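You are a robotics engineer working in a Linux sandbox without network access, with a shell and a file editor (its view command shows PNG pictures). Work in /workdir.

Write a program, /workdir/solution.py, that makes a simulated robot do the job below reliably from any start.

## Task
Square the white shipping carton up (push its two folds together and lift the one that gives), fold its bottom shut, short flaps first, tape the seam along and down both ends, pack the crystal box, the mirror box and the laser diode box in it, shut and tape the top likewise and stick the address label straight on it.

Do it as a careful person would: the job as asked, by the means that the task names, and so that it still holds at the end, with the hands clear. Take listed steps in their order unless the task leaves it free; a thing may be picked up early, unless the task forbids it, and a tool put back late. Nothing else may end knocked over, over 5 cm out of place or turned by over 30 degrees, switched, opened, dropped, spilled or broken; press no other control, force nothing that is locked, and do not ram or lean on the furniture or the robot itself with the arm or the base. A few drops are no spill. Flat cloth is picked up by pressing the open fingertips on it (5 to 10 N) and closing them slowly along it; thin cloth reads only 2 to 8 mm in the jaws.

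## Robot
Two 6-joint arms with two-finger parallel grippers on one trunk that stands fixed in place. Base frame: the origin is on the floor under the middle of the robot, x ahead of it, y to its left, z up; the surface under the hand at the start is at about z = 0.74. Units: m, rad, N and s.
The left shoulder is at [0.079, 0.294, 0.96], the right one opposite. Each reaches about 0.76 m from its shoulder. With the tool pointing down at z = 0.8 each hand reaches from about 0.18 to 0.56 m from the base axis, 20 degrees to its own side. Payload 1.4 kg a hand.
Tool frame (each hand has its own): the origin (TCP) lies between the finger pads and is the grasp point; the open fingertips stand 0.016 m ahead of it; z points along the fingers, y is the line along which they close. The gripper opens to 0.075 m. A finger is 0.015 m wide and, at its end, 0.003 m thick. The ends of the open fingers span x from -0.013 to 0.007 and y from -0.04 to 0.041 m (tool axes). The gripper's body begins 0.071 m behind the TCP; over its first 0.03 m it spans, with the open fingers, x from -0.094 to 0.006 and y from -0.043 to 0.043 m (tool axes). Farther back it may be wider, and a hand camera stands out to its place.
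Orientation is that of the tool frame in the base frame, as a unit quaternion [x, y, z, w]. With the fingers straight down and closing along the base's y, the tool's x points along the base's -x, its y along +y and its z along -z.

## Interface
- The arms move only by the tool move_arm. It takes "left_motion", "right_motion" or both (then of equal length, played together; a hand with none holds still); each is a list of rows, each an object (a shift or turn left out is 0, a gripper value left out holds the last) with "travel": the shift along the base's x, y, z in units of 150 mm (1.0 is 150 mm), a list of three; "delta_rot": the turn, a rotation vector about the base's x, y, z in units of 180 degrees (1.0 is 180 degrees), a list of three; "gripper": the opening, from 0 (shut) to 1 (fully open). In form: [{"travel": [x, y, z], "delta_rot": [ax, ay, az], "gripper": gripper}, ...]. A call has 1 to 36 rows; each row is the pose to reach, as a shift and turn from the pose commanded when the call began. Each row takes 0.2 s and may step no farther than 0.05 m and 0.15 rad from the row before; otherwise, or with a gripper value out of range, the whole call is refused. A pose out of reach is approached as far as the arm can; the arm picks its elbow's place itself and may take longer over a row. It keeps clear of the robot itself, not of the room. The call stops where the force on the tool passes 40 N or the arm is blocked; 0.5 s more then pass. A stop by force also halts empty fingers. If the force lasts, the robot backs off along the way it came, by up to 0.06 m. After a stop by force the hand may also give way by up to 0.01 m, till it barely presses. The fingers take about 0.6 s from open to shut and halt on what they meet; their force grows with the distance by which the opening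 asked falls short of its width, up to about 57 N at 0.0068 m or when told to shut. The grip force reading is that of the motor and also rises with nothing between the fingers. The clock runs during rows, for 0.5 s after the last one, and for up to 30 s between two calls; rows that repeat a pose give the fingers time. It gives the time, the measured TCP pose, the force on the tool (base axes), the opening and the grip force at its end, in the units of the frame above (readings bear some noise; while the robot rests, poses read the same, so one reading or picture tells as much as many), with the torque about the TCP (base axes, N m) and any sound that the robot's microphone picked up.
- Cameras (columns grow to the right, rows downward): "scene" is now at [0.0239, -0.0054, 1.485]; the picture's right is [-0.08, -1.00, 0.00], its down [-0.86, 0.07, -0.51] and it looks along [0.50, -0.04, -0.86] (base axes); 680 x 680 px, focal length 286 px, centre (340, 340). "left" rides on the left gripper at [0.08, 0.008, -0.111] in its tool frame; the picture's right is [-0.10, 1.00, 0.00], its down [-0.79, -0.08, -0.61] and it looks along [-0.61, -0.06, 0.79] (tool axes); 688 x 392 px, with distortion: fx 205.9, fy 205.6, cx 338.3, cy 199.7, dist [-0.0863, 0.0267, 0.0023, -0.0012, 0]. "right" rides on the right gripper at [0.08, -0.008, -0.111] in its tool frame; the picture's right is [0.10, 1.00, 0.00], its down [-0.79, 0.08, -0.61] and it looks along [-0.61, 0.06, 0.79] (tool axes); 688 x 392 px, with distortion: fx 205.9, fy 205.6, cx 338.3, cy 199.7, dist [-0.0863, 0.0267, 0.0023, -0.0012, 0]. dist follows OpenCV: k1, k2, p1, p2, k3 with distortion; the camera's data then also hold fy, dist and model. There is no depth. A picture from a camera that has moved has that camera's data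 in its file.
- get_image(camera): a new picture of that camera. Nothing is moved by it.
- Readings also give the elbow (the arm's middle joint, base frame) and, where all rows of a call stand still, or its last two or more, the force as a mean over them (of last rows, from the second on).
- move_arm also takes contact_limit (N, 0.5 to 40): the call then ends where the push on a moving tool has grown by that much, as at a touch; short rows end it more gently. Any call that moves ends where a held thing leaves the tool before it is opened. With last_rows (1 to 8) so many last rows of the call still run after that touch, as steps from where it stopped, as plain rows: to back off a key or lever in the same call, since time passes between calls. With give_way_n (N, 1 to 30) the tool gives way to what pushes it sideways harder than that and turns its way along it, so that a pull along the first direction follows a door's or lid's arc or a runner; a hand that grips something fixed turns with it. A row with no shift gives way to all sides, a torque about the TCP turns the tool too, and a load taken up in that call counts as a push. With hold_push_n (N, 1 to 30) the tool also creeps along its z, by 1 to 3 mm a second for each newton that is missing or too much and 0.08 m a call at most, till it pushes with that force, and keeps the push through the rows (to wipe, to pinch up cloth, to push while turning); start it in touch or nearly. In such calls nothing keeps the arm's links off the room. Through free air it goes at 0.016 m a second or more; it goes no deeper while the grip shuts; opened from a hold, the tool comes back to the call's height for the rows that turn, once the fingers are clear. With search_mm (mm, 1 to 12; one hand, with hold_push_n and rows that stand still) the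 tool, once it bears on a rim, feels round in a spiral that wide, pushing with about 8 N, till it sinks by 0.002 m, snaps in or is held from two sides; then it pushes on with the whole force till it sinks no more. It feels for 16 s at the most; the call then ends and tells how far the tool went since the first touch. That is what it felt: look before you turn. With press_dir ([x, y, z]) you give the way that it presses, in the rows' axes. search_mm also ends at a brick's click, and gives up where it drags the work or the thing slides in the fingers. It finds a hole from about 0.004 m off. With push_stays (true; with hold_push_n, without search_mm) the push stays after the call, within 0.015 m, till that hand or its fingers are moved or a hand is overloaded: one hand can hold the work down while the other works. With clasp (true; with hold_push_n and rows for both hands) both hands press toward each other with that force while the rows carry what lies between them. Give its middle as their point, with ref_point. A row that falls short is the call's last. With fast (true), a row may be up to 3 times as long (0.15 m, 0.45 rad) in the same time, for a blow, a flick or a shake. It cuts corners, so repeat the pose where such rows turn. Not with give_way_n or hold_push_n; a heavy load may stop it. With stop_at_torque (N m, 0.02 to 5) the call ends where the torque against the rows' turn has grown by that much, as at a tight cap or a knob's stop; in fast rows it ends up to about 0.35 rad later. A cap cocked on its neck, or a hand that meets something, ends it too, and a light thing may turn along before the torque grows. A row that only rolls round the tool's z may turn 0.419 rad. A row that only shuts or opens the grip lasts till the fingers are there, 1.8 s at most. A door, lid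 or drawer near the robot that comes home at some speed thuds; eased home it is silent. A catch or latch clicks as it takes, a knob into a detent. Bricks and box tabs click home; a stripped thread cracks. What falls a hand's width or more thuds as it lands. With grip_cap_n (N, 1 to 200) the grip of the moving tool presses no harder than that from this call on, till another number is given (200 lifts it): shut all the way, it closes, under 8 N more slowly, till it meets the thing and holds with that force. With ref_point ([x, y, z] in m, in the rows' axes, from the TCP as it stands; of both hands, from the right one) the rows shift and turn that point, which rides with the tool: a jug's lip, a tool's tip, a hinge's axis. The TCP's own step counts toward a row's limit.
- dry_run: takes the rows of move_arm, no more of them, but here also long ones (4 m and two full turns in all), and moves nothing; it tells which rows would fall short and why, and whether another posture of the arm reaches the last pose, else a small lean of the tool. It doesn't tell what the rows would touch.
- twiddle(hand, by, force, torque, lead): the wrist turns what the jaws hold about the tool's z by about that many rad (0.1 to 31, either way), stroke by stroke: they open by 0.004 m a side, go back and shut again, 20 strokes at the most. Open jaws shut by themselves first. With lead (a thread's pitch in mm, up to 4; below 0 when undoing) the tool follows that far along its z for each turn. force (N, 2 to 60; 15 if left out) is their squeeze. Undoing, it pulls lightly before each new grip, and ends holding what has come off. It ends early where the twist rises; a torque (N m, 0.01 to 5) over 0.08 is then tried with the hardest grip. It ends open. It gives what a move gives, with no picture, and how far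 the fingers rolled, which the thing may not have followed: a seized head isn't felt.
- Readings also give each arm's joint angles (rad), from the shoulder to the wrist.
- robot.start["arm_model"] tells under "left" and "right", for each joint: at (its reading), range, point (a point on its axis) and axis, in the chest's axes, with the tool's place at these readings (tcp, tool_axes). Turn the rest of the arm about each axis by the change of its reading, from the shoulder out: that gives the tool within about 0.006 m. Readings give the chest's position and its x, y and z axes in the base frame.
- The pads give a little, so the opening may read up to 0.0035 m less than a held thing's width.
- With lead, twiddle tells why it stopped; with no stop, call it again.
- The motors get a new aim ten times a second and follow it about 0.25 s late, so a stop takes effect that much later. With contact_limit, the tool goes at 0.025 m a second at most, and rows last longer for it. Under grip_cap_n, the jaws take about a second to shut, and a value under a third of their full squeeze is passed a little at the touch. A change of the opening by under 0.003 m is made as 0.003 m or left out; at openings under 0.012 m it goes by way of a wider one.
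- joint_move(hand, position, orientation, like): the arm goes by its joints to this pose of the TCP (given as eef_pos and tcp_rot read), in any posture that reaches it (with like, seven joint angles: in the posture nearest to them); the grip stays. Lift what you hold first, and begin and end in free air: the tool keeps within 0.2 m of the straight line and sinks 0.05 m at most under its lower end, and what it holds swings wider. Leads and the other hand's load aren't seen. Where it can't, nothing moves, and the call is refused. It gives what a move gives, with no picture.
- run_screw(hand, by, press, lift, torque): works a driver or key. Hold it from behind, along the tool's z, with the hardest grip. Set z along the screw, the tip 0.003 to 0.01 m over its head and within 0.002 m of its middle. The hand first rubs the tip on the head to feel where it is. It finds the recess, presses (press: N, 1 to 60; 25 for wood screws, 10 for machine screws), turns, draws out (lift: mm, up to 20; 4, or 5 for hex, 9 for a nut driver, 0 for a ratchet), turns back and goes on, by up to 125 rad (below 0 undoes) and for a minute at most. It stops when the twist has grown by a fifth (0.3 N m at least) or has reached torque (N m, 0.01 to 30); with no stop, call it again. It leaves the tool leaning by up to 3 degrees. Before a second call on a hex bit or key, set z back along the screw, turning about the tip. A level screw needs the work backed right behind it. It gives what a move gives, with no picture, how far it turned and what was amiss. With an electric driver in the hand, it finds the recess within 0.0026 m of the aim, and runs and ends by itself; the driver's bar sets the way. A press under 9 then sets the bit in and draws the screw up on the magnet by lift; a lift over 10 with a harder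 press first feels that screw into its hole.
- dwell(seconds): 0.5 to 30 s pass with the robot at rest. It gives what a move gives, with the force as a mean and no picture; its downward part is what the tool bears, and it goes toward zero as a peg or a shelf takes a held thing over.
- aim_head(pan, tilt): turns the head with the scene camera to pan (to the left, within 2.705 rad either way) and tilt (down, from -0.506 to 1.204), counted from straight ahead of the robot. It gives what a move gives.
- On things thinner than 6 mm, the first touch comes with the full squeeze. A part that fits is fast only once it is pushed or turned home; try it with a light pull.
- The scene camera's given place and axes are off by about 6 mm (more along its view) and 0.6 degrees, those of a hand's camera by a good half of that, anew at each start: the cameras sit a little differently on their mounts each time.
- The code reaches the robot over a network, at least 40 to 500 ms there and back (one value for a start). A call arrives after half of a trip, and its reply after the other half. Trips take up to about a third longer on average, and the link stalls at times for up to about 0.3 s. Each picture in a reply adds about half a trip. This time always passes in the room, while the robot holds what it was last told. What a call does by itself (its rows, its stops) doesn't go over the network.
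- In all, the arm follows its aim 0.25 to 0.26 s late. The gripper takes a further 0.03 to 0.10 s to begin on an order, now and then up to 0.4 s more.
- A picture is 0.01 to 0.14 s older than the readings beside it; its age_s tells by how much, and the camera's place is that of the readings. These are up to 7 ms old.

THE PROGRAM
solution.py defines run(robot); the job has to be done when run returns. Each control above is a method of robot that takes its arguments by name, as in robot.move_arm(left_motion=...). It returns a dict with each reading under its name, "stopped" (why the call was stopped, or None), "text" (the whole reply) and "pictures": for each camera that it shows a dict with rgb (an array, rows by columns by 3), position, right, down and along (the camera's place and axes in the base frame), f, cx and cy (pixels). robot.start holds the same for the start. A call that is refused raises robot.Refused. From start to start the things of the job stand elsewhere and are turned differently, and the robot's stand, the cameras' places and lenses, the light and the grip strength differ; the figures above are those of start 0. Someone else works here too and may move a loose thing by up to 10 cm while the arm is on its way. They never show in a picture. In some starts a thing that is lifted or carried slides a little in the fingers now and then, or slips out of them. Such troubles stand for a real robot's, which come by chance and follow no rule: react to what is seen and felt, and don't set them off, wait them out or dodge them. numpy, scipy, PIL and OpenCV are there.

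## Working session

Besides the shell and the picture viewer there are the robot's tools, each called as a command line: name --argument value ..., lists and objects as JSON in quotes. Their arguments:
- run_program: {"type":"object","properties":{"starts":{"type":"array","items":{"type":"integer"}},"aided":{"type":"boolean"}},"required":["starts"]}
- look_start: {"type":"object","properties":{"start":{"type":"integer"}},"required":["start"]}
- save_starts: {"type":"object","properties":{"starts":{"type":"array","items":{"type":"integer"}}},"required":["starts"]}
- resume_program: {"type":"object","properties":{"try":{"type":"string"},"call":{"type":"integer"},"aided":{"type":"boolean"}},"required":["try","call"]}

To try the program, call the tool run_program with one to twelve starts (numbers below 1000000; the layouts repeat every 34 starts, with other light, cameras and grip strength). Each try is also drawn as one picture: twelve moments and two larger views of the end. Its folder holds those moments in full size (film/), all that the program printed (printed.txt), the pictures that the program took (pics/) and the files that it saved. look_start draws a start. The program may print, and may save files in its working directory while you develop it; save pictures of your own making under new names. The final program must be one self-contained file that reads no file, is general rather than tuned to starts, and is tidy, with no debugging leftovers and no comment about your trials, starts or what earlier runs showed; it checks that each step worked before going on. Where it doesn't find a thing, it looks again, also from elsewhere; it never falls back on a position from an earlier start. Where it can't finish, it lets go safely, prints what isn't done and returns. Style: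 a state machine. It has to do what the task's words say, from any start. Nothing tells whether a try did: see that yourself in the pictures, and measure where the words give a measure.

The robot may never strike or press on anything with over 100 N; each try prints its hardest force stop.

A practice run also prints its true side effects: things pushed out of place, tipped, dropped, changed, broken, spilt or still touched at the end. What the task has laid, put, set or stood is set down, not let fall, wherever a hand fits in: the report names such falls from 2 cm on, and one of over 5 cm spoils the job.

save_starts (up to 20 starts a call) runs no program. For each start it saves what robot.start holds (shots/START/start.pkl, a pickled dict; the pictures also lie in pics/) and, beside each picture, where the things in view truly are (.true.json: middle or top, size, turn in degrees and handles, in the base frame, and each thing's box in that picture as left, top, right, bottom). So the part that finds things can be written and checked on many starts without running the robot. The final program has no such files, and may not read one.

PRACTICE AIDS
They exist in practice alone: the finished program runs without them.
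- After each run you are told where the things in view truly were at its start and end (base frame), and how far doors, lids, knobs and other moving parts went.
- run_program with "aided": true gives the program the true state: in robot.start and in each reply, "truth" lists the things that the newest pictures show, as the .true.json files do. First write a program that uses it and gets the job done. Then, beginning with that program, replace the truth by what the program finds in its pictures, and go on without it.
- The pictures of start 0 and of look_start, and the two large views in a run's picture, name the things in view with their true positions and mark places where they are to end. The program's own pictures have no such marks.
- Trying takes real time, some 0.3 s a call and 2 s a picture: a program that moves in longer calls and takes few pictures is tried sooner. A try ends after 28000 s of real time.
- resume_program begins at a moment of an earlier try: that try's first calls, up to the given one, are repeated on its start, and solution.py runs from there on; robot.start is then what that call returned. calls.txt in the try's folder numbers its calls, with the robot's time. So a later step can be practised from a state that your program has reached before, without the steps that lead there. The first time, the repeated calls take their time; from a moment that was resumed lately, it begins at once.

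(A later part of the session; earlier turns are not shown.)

```bash
cd /workdir && for r in 100_start9 105_start92 122_start54 149_start101; do echo "# $r"; grep -v ODD runs/$r/log.txt | grep -m1 -B2 "arm was blocked" | sed -E 's/ +/ /g; s/, /,/g; s/\| C.*//' | cut -c1-170; done; sed -n 40,110p dev/harness.py
```

```text
# 100_start9
 220 [411] take_brace:1306<tape:1378 l e[3,9,-6] a3 F[0,-2,-8] g60 m41 H[78,-12,-1] gf54 
 row 13 19 [ -5.6 -45.8 135.8 -17.9 5.4 16.8] [ -5.6 -44.1 137.9 -5.4 5.4 16. ] [-9. 1. 80.] [0.4,0.2,-3.3]
 221 [415] tape:1379<probe:1563 r e[0,0,0] a0 F[0,0,0] g22 m37 H[81,-14,-3] gf54 stopped in row 14 (right hand): the arm was blocked; the commanded pose is now the measur
# 105_start92
 212 [410] roll:1360<tape:1393 l e[0,9,-6] a2 F[0,-4,-8] g60 m37 r e[3,1,4] a1 F[-2,3,4] g22 m45 H[80,-19,28] gf53 
 roll [ 0. -124. -25.] 2 [ 2. 0. -1.] 2.0 [-5. -3. -6.] 
 213 [412] roll:1360<tape:1393 l e[0,0,0] a0 F[0,0,0] g60 m37 r e[0,0,0] a0 F[0,0,0] g22 m44 H[80,-18,27] gf53 rip,snap stopped in row 2 (right hand): the arm was blocked
# 122_start54
 68 [122] square_up:1231 l e[-5,4,1] a1 F[3,-4,-7] g0 m34 r e[6,-18,3] a4 F[0,3,-1] g75 m39 
 69 [124] square_up:1233 l e[-5,2,2] a1 F[3,-10,-7] g0 m34 LAG49 r e[5,3,0] a2 F[-1,6,1] g75 m41 
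 70 [128] square_up:1233 l e[0,0,0] a0 F[0,0,0] g0 m32 r e[0,0,0] a0 F[0,0,0] g75 m44 stopped in row 12 (left hand): the arm was blocked (hand on something outside); the 
# 149_start101
 459 [883] set_aside:1119<pack:1680 l e[-4,1,-7] a1 F[0,0,2] g43 m23 
 460 [885] set_aside:1120<pack:1680 l e[-6,1,1] a5 F[1,0,-1] g43 m-14 
 461 [886] set_aside:1121<pack:1680 l e[0,0,0] a0 F[0,0,0] g43 m6 stopped in row 4 (left hand): the arm was blocked; the commanded pose is now the measured one 
            if k == 'move_arm' and MOST_ROWS < 36 and 'red tape gun' in _T:
                p, R = np.array(o['right_eef_pos']), Rotation.from_quat(o['right_tcp_rot']).as_matrix(); t = _T['red tape gun']
                log('     H', round(s.t, 1), np.round(p, 3), np.round(R.T @ (np.array(t['centre']) - p) * 1e3), t['centre'], t.get('tilt'), o['right_finger_gap'], o['right_grip_force'], o.get('heard', ''))
            if k == 'get_image' and KEEP: _PICS.append(dict(t=s.t, cam=kw['camera'], pic=o['pictures'][kw['camera']], truth=dict(_T), who=_who(), read={k: v for k, v in _J[0].arms.last.items() if k.startswith(('left_', 'right_'))}))
            return o
        return g
_PICS = []
def _who():
    f = _sys._getframe(2); L = []
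    while f:
        if isinstance(f.f_locals.get('self'), Handling) and f.f_code.co_name not in ('run', 'w'): L.append(f'{f.f_code.co_name}:{f.f_lineno}')
        f = f.f_back
    return '<'.join(L[:2])
_mv = Arms.move
def _move(s, *a, **k):
    try: _mv(s, *a, **k)
    finally:
        o = f'  {_N[0]} [{s.robot.t:.0f}] {_who()}'
        for h in HANDS:
            if h in k:
                p, R = s.pose(h); g = s.goal[h]
                o += f" {h[0]} e{np.round((p - g[0]) * 1e3).astype(int).tolist()} a{np.degrees(np.linalg.norm(rotvec(R @ g[1].T))):.0f} F{np.round(s.push(h)).astype(int).tolist()} g{s.gap(h) * 1e3:.0f} m{np.degrees(s.margin(h, [g])):.0f}"
                lag = (s.aim[h][0] - s.reading(h)[0]) * 1e3
                if np.linalg.norm(lag) > 46: o += f' LAG{np.linalg.norm(lag):.0f}'
        if s.carrying:
            for n, t in _T.items():
                for h in HANDS:
                    if _J[0].way_back[h] and ('gun' in n) == (h == 'right') and 'carton' not in n and 'label' not in n:
                        p, R = s.pose(h); c = R.T @ (np.array(t['centre']) - p)
                        if np.linalg.norm(c) < (.15 if h == 'right' else .04): o += f" H{np.round(c * 1e3).astype(int).tolist()} gf{s.last[h + '_grip_force']:.0f}"
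        log(o.replace(', ', ','), s.heard, s.last['stopped'] or '', '|', _trs())
        for kk, vv in s.last.items():
            if 'out of reach' in kk: log('   OOR', kk[:5], vv, [(np.round(s.reading(h)[0], 3).tolist(), np.round(s.last[h + '_joint angles'], 2).tolist()) for h in HANDS if h in kk])
Arms.move = _move
def _spy(name):
    f = globals()[name]
    def w(*a, **k):
        o = f(*a, **k); log('  ?', name, *[x for x in a if isinstance(x, (str, int, float))], _ff(o) if o is None or isinstance(o, Frame) else (_ff(o[0]), np.round(o[1], 1).tolist() if np.isscalar(o[1]) else o[1] is GUN), _trc()); return o
    globals()[name] = w
for _n in [n for n in list(globals()) if n.startswith('find_') or n == 'refine']: _spy(_n)
def _wrap_state(name):
    f = getattr(Job, name)
    def w(self):
        _MEM.append(dict(call=_N[0], state=name, job={k: (('F', *v.pose) if isinstance(v, Frame) else {n: ('F', *b.pose) for n, b in v.items()} if k == 'boxes' else v) for k, v in vars(self).items() if k not in ('robot', 'arms', 'eyes', 'survey')},
                         arms={k: v for k, v in vars(self.arms).items() if k not in ('robot', 'last')}, eyes={k: v for k, v in vars(self.eyes).items() if k not in ('robot', 'arms')}))
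        _MEM[-1] = _pk.loads(_pk.dumps(_MEM[-1])); _pk.dump(_MEM, open('memo.pkl', 'wb'))
        log(f'== {name} {self.end} call {_N[0]} t {self.robot.t:.0f} |', _trs())
        if STOP and name == STOP[0] and self.end == STOP[1] and self.strips >= STOP[2] and len(_MEM) > 1: return None
        try: return f(self)
        except Exception as e: log('!!', name, repr(e)); raise
    w.__name__ = name; setattr(Job, name, w)
for _n in STATES: _wrap_state(_n)
def run(robot):
    j = _J[0] = Job(_Rob(robot))
    if RESUME:
        m = _pk.loads(_b64.b64decode(RESUME)); _N[0] = m['call']; un = lambda v: Frame(*v[1:]) if isinstance(v, tuple) and isinstance(v[0], str) else {n: un(b) for n, b in v.items()} if isinstance(v, dict) else v
        vars(j).update({k: un(v) for k, v in m['job'].items()}); vars(j.arms).update(m['arms']); vars(j.eyes).update(m['eyes']); j.survey = getattr(j, m['state'])
    try: j.run()
    except Exception: log(_tb.format_exc()); print(_tb.format_exc()[-600:])
    log('END', _trs(), {h: np.round(np.r_[np.degrees(e[:6]), e[6:] * 1e3], 1).tolist() for h, e in j.arms.error.items()})
    if KEEP: _pk.dump(_PICS, open('pics.pkl', 'wb'))
```

```bash
cd /workdir; ls; wc -l src/*.py; ls runs 2>/dev/null | tail -5; cat dev/build.py
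```

```text
__pycache__
dev
pics
runs
shots
solution.py
src
start0
tab.py
   80 src/00_base.py
   63 src/10_kin.py
  202 src/20_arms.py
  214 src/30_view.py
  268 src/40_things.py
  103 src/50_hands.py
   82 src/60_job.py
  502 src/62_setup.py
  282 src/64_tape.py
   32 src/69_machine.py
 1828 total
154_start195
154_start196
154_start197
154_start198
154_start199
"""build.py [final] [stop=state,end,strips] [keep] [resume=RUN:state[:nth]]"""
import sys,glob,re,pickle,base64,py_compile
src=''.join(open(f).read() for f in sorted(glob.glob('/workdir/src/*.py'))); A=dict((a.split('=')+[''])[:2] for a in sys.argv[1:])
if 'final' not in A:
    states=sorted(set(re.findall(r'(?:return|else|state =) self\.(\w+)(?![\w(\[.])',src))&set(re.findall(r'def (\w+)\(self\):',src))|{'survey'}); res=None
    stop=(A['stop'].split(',')+['bottom',0][len(A['stop'].split(','))-1:]) if 'stop' in A else None
    if stop: stop[2]=int(stop[2])
    if 'resume' in A:
        r=A['resume'].split(':'); d=glob.glob(f'/workdir/runs/{r[0]}')[0]; M=[m for m in pickle.load(open(d+'/memo.pkl','rb')) if m['state']==r[1]]; m=M[int(r[2]) if len(r)>2 else 0]; m['state']=A.get('as',m['state'])
        res=base64.b64encode(pickle.dumps(m)).decode(); print('resume',r[0],'call',m['call'])
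    src+=f'\nSTATES={states}\nSTOP={stop}\nKEEP={"keep" in A}\nRESUME={res!r}\n'+open('/workdir/dev/harness.py').read()
open('/workdir/solution.py','w').write(src); py_compile.compile('/workdir/solution.py',doraise=True)
```

```bash
cd /workdir; cat src/00_base.py src/20_arms.py
```

```text
"""Sets up a shipping carton, packs three boxes in it, tapes it shut and labels it, with two arms.

Lengths are in metres and angles in degrees, except joint angles (rad). The carton's own frame has
x across the seam (away from the robot), y along the seam (to the left) and z up.
"""
import re
from itertools import product

import cv2
import numpy as np
from scipy.optimize import least_squares
from scipy.spatial.transform import Rotation

X, Y, Z = np.eye(3)
TABLE = .74


def unit(v):
    return np.asarray(v, float) / np.linalg.norm(v)


def cap(v, most):
    return v * min(1., most / max(np.linalg.norm(v), 1e-9))


def wrap(angle, period=360.):
    return (angle + period / 2) % period - period / 2


def sin(angle):
    return np.sin(np.radians(angle))


def cos(angle):
    return np.cos(np.radians(angle))


def turn(rotvec):
    return Rotation.from_rotvec(rotvec).as_matrix()


def rotvec(R):
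    return Rotation.from_matrix(R).as_rotvec()


def rot(axis, angle):
    return turn(unit(axis) * np.radians(angle))


def heading(v):
    return np.degrees(np.arctan2(v[1], v[0]))


def ori(yaw=0., pitch=0., roll=0.):
    """A tool orientation: the fingers point down, tipped by pitch toward the heading yaw, and rolled."""
    return rot(Z, yaw) @ rot(Y, 180 - pitch) @ rot(Z, roll)


class Frame:
    """A place on or over the table with a heading; calling it turns local coordinates into base ones."""

    def __init__(self, x, y, yaw, z=TABLE):
        self.p, self.yaw, self.R = np.array([x, y, z], float), float(yaw), rot(Z, yaw)

    def __call__(self, x, y=None, z=0.):
        return self.p + np.asarray(x if y is None else [x, y, z], float) @ self.R.T

    def local(self, points):
        return (np.asarray(points) - self.p) @ self.R

    def raised(self, height):
        return Frame(*self.p[:2], self.yaw, self.p[2] + height)

    def off(self, other):
        return np.linalg.norm((self.p - other.p)[:2])

    @property
    def pose(self):
        return np.array([self.p[0], self.p[1], self.yaw])


def pushing(hand, way, force, local=TIP):
    """The waypoint with the added lead by which a point of the tool exerts a force there."""
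    p, R, grip, lead = *way, *(None, None, None, 0.)[len(way):]
    return p, R, grip, lead + sag(hand, p, R, p + R @ local, force)


class Failed(Exception):
    """A step did not work out."""


class Arms:
    """Moves the arms through waypoints (position, orientation, opening, lead); None keeps a value.

    Waypoints are true poses: error holds how far each arm's joints and foot are from their readings.
    The joints are soft, so each arm is aimed beyond its waypoint by a lead, which takes up loads.
    """

    def __init__(self, robot):
        self.robot, self.last = robot, robot.start
        self.error = {h: np.zeros(9) for h in HANDS}
        self.aim = {h: self.reading(h) for h in HANDS}
        self.goal = dict(self.aim)
        self.lead = {h: np.zeros(6) for h in HANDS}
        self.grip = {h: None for h in HANDS}
        self.heard, self.carrying = '', False

    def reading(self, hand):
        return np.array(self.last[hand + '_eef_pos']), Rotation.from_quat(self.last[hand + '_tcp_rot']).as_matrix()

    def pose(self, hand):
        p, R = tool_pose(hand, joints(hand, *self.reading(hand)) + self.error[hand][:6])
        return p + self.error[hand][6:], R

    def angles(self, hand, p, R, *_):
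        """What the joints read at a true pose."""
        return joints(hand, p - self.error[hand][6:], R) - self.error[hand][:6]

    def nearest(self, hand, p, R):
        """The joint angles for a pose. Where it is out of reach, the orientation gives way before the fingertips' place."""
        q, low, high = self.angles(hand, p, R), LIMITS[:, 0] + .03, LIMITS[:, 1] - .03

        def misses(q):
            place, axes = tool_pose(hand, q + self.error[hand][:6])
            return np.append(place + self.error[hand][6:] + axes @ TIP - p - R @ TIP, .04 * rotvec(axes @ R.T))

        inside = np.clip(q, low, high)
        return q if (q == inside).all() else least_squares(misses, inside, bounds=(low - .001, high + .001), max_nfev=12).x

    def margin(self, hand, path):
        """How far the joints stay from their limits (rad) and the hand from the body (dm); negative if the path is out of reach."""
        q = np.array([self.angles(hand, *way) for way in path])
        return min((q - LIMITS[:, 0]).min(), (LIMITS[:, 1] - q).min(), 10 * clearance(path, BODY))

    def easiest(self, hand, paths, solids=()):
        """The first of the paths that is easy to reach and clear of the solids, or else the one that comes nearest to that."""
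        ranked = sorted(paths, key=lambda path: -min(self.margin(hand, path) / .11, clearance(path, solids) / .008, 1.))
        if self.margin(hand, ranked[0]) < -.35:
            raise Failed(f'the {hand} hand cannot reach there')
        return next((path for path in ranked[:12] if self._passes_body(hand, path)), ranked[0])

    def _passes_body(self, hand, path):
        """Where a path comes near the robot's body, asks the robot whether there is room to spare."""
        close = [way[0] for way in path if clearance([way], BODY) < .04]
        if not close:
            return True
        ways = sorted((way for way in path if np.linalg.norm(way[0] - close[0]) < .1), key=lambda way: -way[0][2])
        poses = [tool_pose(hand, self.nearest(hand, p - .005 * X - .003 * Z, R)) for p, R, *_ in ways]
        return not any('fall short' in key for key in self.robot.dry_run(**{hand + '_motion': [self._row(hand, *pose, OPEN) for pose in poses]}))

    def point(self, hand, local):
        p, R = self.pose(hand)
        return p + R @ local

    def miss(self, *hands):
        """How far the hands are, at most, from their last waypoints."""
        return max(np.linalg.norm(self.pose(h)[0] - self.goal[h][0]) for h in hands)

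    def gap(self, hand):
        return self.last[hand + '_finger_gap']

    def push(self, hand, local=(0, 0, 0)):
        """The force that a point of the tool exerts, judged by how far the joints stay behind their aim."""
        p, R = self.pose(hand)
        behind = joints(hand, *self.aim[hand]) - joints(hand, *self.reading(hand))
        per_newton = np.column_stack([sag(hand, p, R, p + R @ local, axis) for axis in (X, Y, Z)])
        weight = np.sqrt(STIFFNESS)
        return np.linalg.lstsq(per_newton * weight[:, None], behind * weight, rcond=None)[0]

    def rest(self, seconds):
        self.last = self.robot.dwell(seconds=seconds)

    def move(self, speed=.035, spin=.12, hold=0, by_joints=False, squeeze=None, **paths):
        """Plays the paths of one or both hands together, waypoint by waypoint. The speeds are per row of 0.2 s."""
        rows = {h: [] for h in paths}
        for i in range(max(map(len, paths.values()))):
            legs = {h: self._leg(h, path[min(i, len(path) - 1)], by_joints) for h, path in paths.items()}
            count = max(self._count(leg, speed, spin) for leg, _ in legs.values())
            for h, (leg, grip) in legs.items():
                rows[h] += [(*leg(k / count), grip) for k in range(1, count + 1)]
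        for h in rows:
            rows[h] += [rows[h][-1]] * hold
        self._send(rows, {} if squeeze is None else {'grip_cap_n': squeeze})

    def _leg(self, hand, way, by_joints):
        """The aim as a function of the progress toward a waypoint, and the opening to ask for on the way."""
        (p0, R0), lead0 = self.goal[hand], self.lead[hand]
        p, R, grip, lead = *way, *(None, None, None, np.zeros(6))[len(way):]
        p, R = p0 if p is None else np.asarray(p, float), R0 if R is None else R
        q0, q1, twist = self.nearest(hand, p0, R0), self.nearest(hand, p, R), rotvec(R @ R0.T)

        def leg(t):
            q = q0 + t * (q1 - q0) if by_joints else self.nearest(hand, p0 + t * (p - p0), turn(t * twist) @ R0)
            return tool_pose(hand, np.clip(q + lead0 + t * (lead - lead0), LIMITS[:, 0] + .015, LIMITS[:, 1] - .015))

        self.goal[hand], self.lead[hand] = (p, R), lead
        self.grip[hand] = self.grip[hand] if grip is None else grip
        return leg, self.grip[hand]

    @staticmethod
    def _count(leg, speed, spin):
        poses = [leg(t) for t in np.linspace(0, 1, 7)]
        return int(1 + sum(max(np.linalg.norm(b[0] - a[0]) / speed, np.linalg.norm(rotvec(b[1] @ a[1].T)) / spin)
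                           for a, b in zip(poses, poses[1:])))

    def _row(self, hand, p, R, grip):
        row = {'travel': ((p - self.aim[hand][0]) / .15).tolist(), 'delta_rot': (rotvec(R @ self.aim[hand][1].T) / np.pi).tolist()}
        return row if grip is None else {**row, 'gripper': grip / OPEN}

    def _next_call(self, rows):
        """The motions for one call, with steps put in where a row would be too long; and, after each step, the aims and the rows done."""
        now, call, progress, done = dict(self.aim), {}, [], 0
        while done < len(rows) and len(progress) < MOST_ROWS:
            steps = [(p - now[h][0], rotvec(R @ now[h][1].T)) for h, p, R, _ in rows[done]]
            parts = int(1 + max(max(np.linalg.norm(s) / .049, np.linalg.norm(t) / .147) for s, t in steps))
            for (h, _, _, grip), (shift, twist) in zip(rows[done], steps):
                now[h] = now[h][0] + shift / parts, turn(twist / parts) @ now[h][1]
                call.setdefault(h + '_motion', []).append(self._row(h, *now[h], grip))
            done += parts == 1
            progress.append((dict(now), done))
        return call, progress

    def _send(self, rows, options):
        """Sends the rows in as many calls as it takes, and goes on after a row that falls a little short."""
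        rows, interrupted = list(zip(*([(h, *row) for row in hand_rows] for h, hand_rows in rows.items()))), 0
        self.heard = ''
        while rows:
            call, progress = self._next_call(rows)
            self.last = self.robot.move_arm(**call, **options)
            self.heard += str(self.last.get('heard', ''))
            stop = self.last['stopped']
            if not stop:
                short = re.findall(r'row (\d+):.*?short by ([\d.]+) m', str([v for k, v in self.last.items() if 'out of reach' in k]))
                self.aim, done = progress[min((int(row) for row, _ in short), default=0) - 1]
                rows = rows[done:]
                if all(float(distance) < .015 for _, distance in short):
                    continue
                self.slacken(*HANDS)
                raise Failed('a pose is out of reach')
            still = tuple((h, *self.aim[h], None) for h in HANDS if h + '_motion' not in call)
            self.aim = {h: self.reading(h) for h in HANDS}
            if 'held thing' not in stop or self.carrying or interrupted == 2:
                self.slacken(*HANDS)
                raise Failed(f'the arm was stopped ({stop})')
            reached = min(range(progress[-1][1] or 1), key=lambda i: sum(np.linalg.norm(p - self.aim[h][0]) for h, p, _, _ in rows[i]))
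            rows, interrupted = [row + still for row in rows[reached:]], interrupted + 1

    def slacken(self, *hands):
        """Takes where the hands are as their waypoints, so that the next move eases off from there."""
        for h in hands:
            self.goal[h] = self.pose(h)
            self.lead[h] = joints(h, *self.aim[h]) - joints(h, *self.reading(h))

    def track(self, most=12., again=0, speed=.015, spin=.08, **paths):
        """Follows the paths against resistance, adding to the lead what each waypoint is missed by.

        No hand is led to push with more than about `most` newtons.
        """
        for i in range(max(map(len, paths.values())) + again):
            lead = {}
            for h in paths:
                lead[h] = self.lead[h]
                if i:
                    lead[h] = lead[h] + .8 * (self.nearest(h, *self.goal[h]) - joints(h, *self.reading(h)))
                    lead[h] = np.clip(lead[h] * min(1., most / max(np.linalg.norm(self.push(h)), 1e-6)), -.3, .3)
            self.move(speed, spin, **{h: [(*path[min(i, len(path) - 1)], None)[:3] + (lead[h],)] for h, path in paths.items()})

    def shift(self, speed=.03, **shifts):
        """Moves hands from where they are by the given shifts, one after the other, and drops their leads."""
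        self.slacken(*shifts)
        self.move(speed, **{h: [(self.goal[h][0] + s,) for s in np.reshape(shift, (-1, 3))] for h, shift in shifts.items()})

    def fingers(self, hand, grip, squeeze=None):
        self.move(hold=2, squeeze=squeeze, **{hand: [(None, None, grip, self.lead[hand])]})

    def resync(self, *hands, within=.008):
        """At rest in free air the hands are aimed just their leads beyond where they are; this clears what a stop has left over."""
        for h in hands:
            p, R = tool_pose(h, joints(h, *self.reading(h)) + self.lead[h])
            if np.linalg.norm(p - self.aim[h][0]) > within or np.linalg.norm(rotvec(R @ self.aim[h][1].T)) > 4.5 * within:
                self.aim[h] = p, R
                self.slacken(h)
```

```bash
cd /workdir; cat src/10_kin.py src/50_hands.py src/60_job.py
```

```text
# ---------------------------------------------------------------- the arms' geometry

HANDS = ('left', 'right')
SIDE = {'left': 1., 'right': -1.}
OTHER = {'left': 'right', 'right': 'left'}
LIMITS = np.array([[-2.5, 2.5], [-1.536, 2.059], [.464, 3.054], [-1.536, 1.536], [-1.536, 1.536], [-2.059, 2.059]])
STIFFNESS = np.array([80., 80., 80., 6.3, 6.3, 6.3])
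UPPER_ARM, FOREARM, WRIST, ELBOW_SET = .264, .25224, .074, .24018
STRETCH = .513
WRIST_TO_TCP = np.array([.044, 0, .1662])
OPEN = .075
TIP = np.array([0, 0, .016])
MOST_ROWS = 36


def shoulder(hand):
    return np.array([.06, .3 * SIDE[hand], .96])


def joints(hand, p, R):
    """The six joint angles for a tool pose. Where it is too far, the elbow reads less than straight."""
    w = p - R @ WRIST_TO_TCP - shoulder(hand)
    swing = np.arctan2(w[1], w[0])
    c, s = np.cos(swing), np.sin(swing)
    A = np.array([[c, s, 0], [-s, c, 0], [0, 0, 1]]) @ R
    dip = np.arctan2(-A[2, 2], A[0, 2])
    u, v = np.hypot(w[0], w[1]) - .02 - WRIST * np.cos(dip), w[2] + WRIST * np.sin(dip)
    far = np.hypot(u, v)
    d = np.clip(far, .03, STRETCH)
    lift = np.pi / 2 - np.arctan2(v, u) - np.arccos((UPPER_ARM ** 2 + d * d - FOREARM ** 2) / (2 * UPPER_ARM * d))
    bend = np.pi - np.arccos((UPPER_ARM ** 2 + FOREARM ** 2 - d * d) / (2 * UPPER_ARM * FOREARM)) + ELBOW_SET
    under = np.array([-np.sin(dip), 0, -np.cos(dip)])
    return np.array([swing, lift, bend - 10 * max(far - STRETCH, 0), dip - lift - bend + np.pi / 2,
                     np.arcsin(np.clip(A[1, 2], -1, 1)), np.arctan2(-under @ A[:, 1], under @ A[:, 0])])


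def tool_pose(hand, q):
    """The tool pose at these joint angles."""
    swing, lift, bend, pitch, yaw, roll = q
    dip, fore = pitch + lift + bend - np.pi / 2, lift + bend - ELBOW_SET
    u = .02 + UPPER_ARM * np.sin(lift) + FOREARM * np.sin(fore) + WRIST * np.cos(dip)
    v = UPPER_ARM * np.cos(lift) + FOREARM * np.cos(fore) - WRIST * np.sin(dip)
    A = turn(swing * Z)
    R = A @ turn((np.pi / 2 + dip) * Y) @ turn(-yaw * X) @ turn(roll * Z)
    return shoulder(hand) + A @ [u, 0, v] + R @ WRIST_TO_TCP, R


def sag(hand, p, R, point, force):
    """How far the soft joints give at a pose under a force on a point of the tool."""
    q = joints(hand, p, R)
    p, R = tool_pose(hand, q)
    torque = np.zeros(6)
    for i, nudge in enumerate(1e-4 * np.eye(6)):
        p1, R1 = tool_pose(hand, q + nudge)
        torque[i] = (p1 + R1 @ R.T @ (point - p) - point) @ force / 1e-4
    return torque / STIFFNESS


def at(point, R, grip=None, local=TIP):
    """The waypoint that brings a point of the tool to a place."""
    return np.asarray(point, float) - R @ np.asarray(local, float), R, grip



# ---------------------------------------------------------------- handling

HOME = {'left': (np.array([.24, .31, 1.]), ori(0, 5)), 'right': (np.array([.22, -.48, 1.]), ori(-45, 5))}
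LOOKOUTS = {hand: [(np.array([x, s * y - .1, z]), ori(s * yaw, pitch, s * roll)) for x, y, z, yaw, pitch, roll in (
    (.33, .3, .89, -45, 10, 0), (.35, .19, .9, -88, 45, 0), (.4, .12, .89, -40, 35, 60), (.33, .06, .92, 0, 5, 0),
    (.4, .12, .89, -40, 35, -70))] for hand, s in SIDE.items()}
SEARCH_POSES = {hand: [(np.array([x, s * y, .98]), ori(s * yaw, 0)) for x, y, yaw in poses] for hand, s, poses in (
    ('left', 1, ((.3, .25, 0), (.3, .15, -45))), ('right', -1, ((.3, .4, 0), (.2, .5, 70))))}


def raised(way, height, grip=None):
    return way[0] + height * Z, way[1], grip


def backed(way, distance, grip=None):
    return way[0] - distance * way[1][:, 2], way[1], grip


def leaning(hand, point, lean):
    """The turn that tips a hanging tool away from the hand's shoulder."""
    return rot(np.cross(point - shoulder(hand), Z), lean)


def moved(way, old, new):
    """The waypoint that stands to the new frame as this one does to the old."""
    return (new(old.local(way[0])), new.R @ old.R.T @ way[1], *way[2:])


class Handling:
    """What the states of the job have in common: looking for things, taking them up and setting them down."""

    def __init__(self, robot):
        self.robot, self.arms = robot, Arms(robot)
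        self.eyes, self.way_back = Eyes(robot, self.arms), {h: None for h in HANDS}

    def home(self, *hands):
        hands = hands or HANDS
        self.arms.move(.045, .14, by_joints=True, hold=1, **{h: [HOME[h]] for h in hands})
        self.arms.resync(*hands)

    def search(self, what, find, hand):
        """Looks for a thing with the scene camera, and then with the hand out of its way and with the hand's own."""
        found = find(self.eyes.look())
        for way in SEARCH_POSES[hand]:
            if found is None:
                self.arms.move(by_joints=True, hold=1, **{hand: [way]})
                found = find(self.eyes.look()) or find(self.eyes.look(hand))
                self.home(hand)
        if found is None:
            raise Failed(f'the {what} is not to be seen')
        return found

    def take(self, hand, what, parts, frame, grasp, width, squeeze, hover=.085):
        """Grips a thing from above, after a last look at it from there. Gives its frame and the grasp."""
        arms = self.arms
        arms.move(by_joints=True, **{hand: [raised(grasp, hover + .05, OPEN)]})
        arms.move(hold=1, **{hand: [raised(grasp, hover)]})
        seen = refine(self.eyes.look(hand), parts, frame)
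        if seen is None:
            raise Failed(f'the {what} is no longer where it was')
        grasp = moved(grasp, frame, seen)
        arms.move(.014, hold=1, **{hand: [raised(grasp, .04, min(width + .03, OPEN)), grasp]})
        if arms.miss(hand) > .016:
            raise Failed(f'something is in the way to the {what}')
        arms.fingers(hand, 0., squeeze)
        self.way_back[hand] = [raised(grasp, .12), raised(grasp, .03), grasp]
        self.check_hold(hand, what, width)
        arms.carrying = True
        return seen, grasp

    def check_hold(self, hand, what, width):
        if not .55 * width < self.arms.gap(hand) < width + .006:
            raise Failed(f'the {what} is not in the fingers')

    def let_go(self, hand, width, rise=.1):
        self.way_back[hand], self.arms.carrying = None, False
        self.arms.fingers(hand, min(width + .022, OPEN), 200)
        self.arms.shift(.025, **{hand: [.04 * Z, rise * Z]})

    def holds(self, hand):
        return self.way_back[hand] is not None and self.arms.gap(hand) > .008

    def ease_off(self, hand):
        """Takes the load off a hand and draws it back and up, out of whatever it touches."""
        arms = self.arms
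        arms.shift(.01, **{hand: [0 * Z]})
        if not self.holds(hand):
            self.way_back[hand] = None
            arms.fingers(hand, min(arms.gap(hand) + .012, OPEN), 200)
        back = .03 * Z - .04 * arms.pose(hand)[1][:, 2]
        arms.shift(.015, **{hand: [back * [0, 0, 1] if self.holds(hand) else back, back + .04 * Z]})

    def put_back(self, hand, after_stop=True):
        if self.holds(hand):
            self.arms.move(.025, .09, hold=1, **{hand: self.way_back[hand][:-1]})
            if after_stop:
                self.arms.resync(hand, within=.015)
            self.arms.move(.008, hold=1, **{hand: self.way_back[hand][-1:]})
            self.let_go(hand, self.arms.gap(hand))
        self.way_back[hand] = None
        self.arms.carrying = any(self.way_back.values())


# ---------------------------------------------------------------- the job

BOX_SQUEEZE = 13.
HANDLE_WIDTH, HANDLE_GRASP = .022, np.array([.006, .002, .025])
GUN_WEIGHT, GUN_MIDDLE = 3.5, np.array([.13, .01, .03])
BESIDE = .16
MOST_ENTRIES, MOST_FAILURES = 16, 10
ROLLER, ROLLER_RADIUS = np.array([.2345, -.0325, .029]), .0125
SHUT_FINGERS = np.array([[x, side * np.interp(-z, (-.016, .02, .055), (.003, .0095, .027)), z] for side in (1, -1)
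                         for z in np.arange(.016, -.04, -.004) for x in (.006, .9 * z - .024)])
HOLD_Y, ROLLING_FORCE = .075, 5.5
LEFT_TIP = np.array([0, OPEN / 2, .016])
RIM = {'bottom': .175, 'top': .103}
STANDS = {'bottom': (.005, .015), 'packing': (-.015, .035), 'top': (.02, -.035)}
BOX_DEPTH, FLOOR = .016, .008
LABEL_SHIFT = .028
# For each box: where along it the fingers take it, and (x, y, pitch, slant) of the fingertips halfway down and on the floor.
PACKING = {'crystal box': (-.023, (.025, 0, 0, 18), (.04, .007, 0, 18)),
           'mirror box': (.007, (0, -.03, 14, 4), (-.004, -.059, 28, 0)),
           'laser diode box': (-.013, (-.005, -.002, 4, 5), (-.018, -.005, 6, 0))}


def on_fold(tube, opening, x, inward, above):
    """A point near the fold that rises as the lying tube opens."""
    return tube(x, -LONG - .15 * cos(opening) + inward, .15 * sin(opening) + above)


def on_top(tube, opening, inward):
    """The left fingertip of the open right hand on the lying tube's top."""
    R = tube.R @ rot(X, np.interp(opening, (90, 110), (22, 6))) @ ori(0, 8)
    return at(on_fold(tube, opening, -.01, inward, .005), R, OPEN, LEFT_TIP)


def on_flap(outward, angle, r, off=0.):
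    """The point r from the hinge of the flap on that side, bent in by the angle, and off its outer face."""
    return outward * (abs(outward) @ [WIDE - .0015, LONG, 0] - r * sin(angle) + off * cos(angle)) + Z * (r * cos(angle) + off * sin(angle))


def over(rim, hand, point, tilt, grip=0., lean=0.):
    """The fingertips at a point of the carton, with the hand tilted toward its own end of the seam."""
    return at(rim(point), rim.R @ rot(Y, -lean) @ ori(-90 * SIDE[hand], tilt), grip, [.003, 0, .016])


def on_long_flap(rim, hand, angle, y, off=0.):
    """The shut fingertips on a long flap: the left on the near one, the right on the far one."""
    return over(rim, hand, on_flap(-SIDE[hand] * X, angle, .057, off + .004) + y * Y, 45)


def flap_force(outward, angle):
    """The force that bends a flap, with a little more downward than it takes."""
    dip = max(angle, 35) + 8 * cos(angle)
    return abs(outward) @ [4.5, 3.2, 0] * np.interp(angle, (0, 25), (.3, 1)) * (-cos(dip) * outward - sin(dip) * Z)


def poke(rim, hand, angle, off=0., force=0.):
    """One fingertip on the short flap at the hand's end. It meets the upright flap at a low angle, at which its pad grips."""
    s, tilt, lean = SIDE[hand], np.interp(angle, (0, 20, 97), (28, 16, 15)), np.interp(angle, (0, 20, 97), (12, 16, 12))
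    R = rim.R @ rot(Y, -lean) @ ori(-s * 90, tilt, -90 * s)
    tip = TIP + .022 * np.sign(R[:, 1] @ rim.R[:, 1] * s) * Y
    way = at(rim(on_flap(s * Y, angle, .056, off + .001) - .004 * X), R, .044, tip)
    return pushing(hand, way, force * rim.R @ [0, -s * cos(angle + 6), -sin(angle + 6)], tip)


def prop(rim, hand, off=0., force=0.):
    """The shut fingertips against the end wall at the hand's end."""
    s = SIDE[hand]
    way = at(rim(0, s * (LONG + off + .002), -.016 + max(off - .01, 0)), rim.R @ ori(-80 * s, 64, -90 * s), 0.)
    return pushing(hand, way, -s * force * rim.R[:, 1])


def peg(rim, hand, outward, off=0., depth=.028):
    """The shut fingers hanging beside a wall, near the corner where they turn the carton to the left."""
    along = np.cross(Z, outward)
    point = rim((outward + along) * [WIDE, LONG, 0] - .022 * along - depth * Z)
    lean = np.interp(np.linalg.norm((point - shoulder(hand))[:2]), (.4, .56), (4, 34))
    R = leaning(hand, point, lean) @ ori(rim.yaw + heading(outward) - 90 * SIDE[hand])
    fingers = (SHUT_FINGERS - TIP) @ R.T @ rim.R
    return at(point + rim.R @ outward * (off - (fingers[fingers[:, 2] < depth] @ outward).min()), R, 0.)
```

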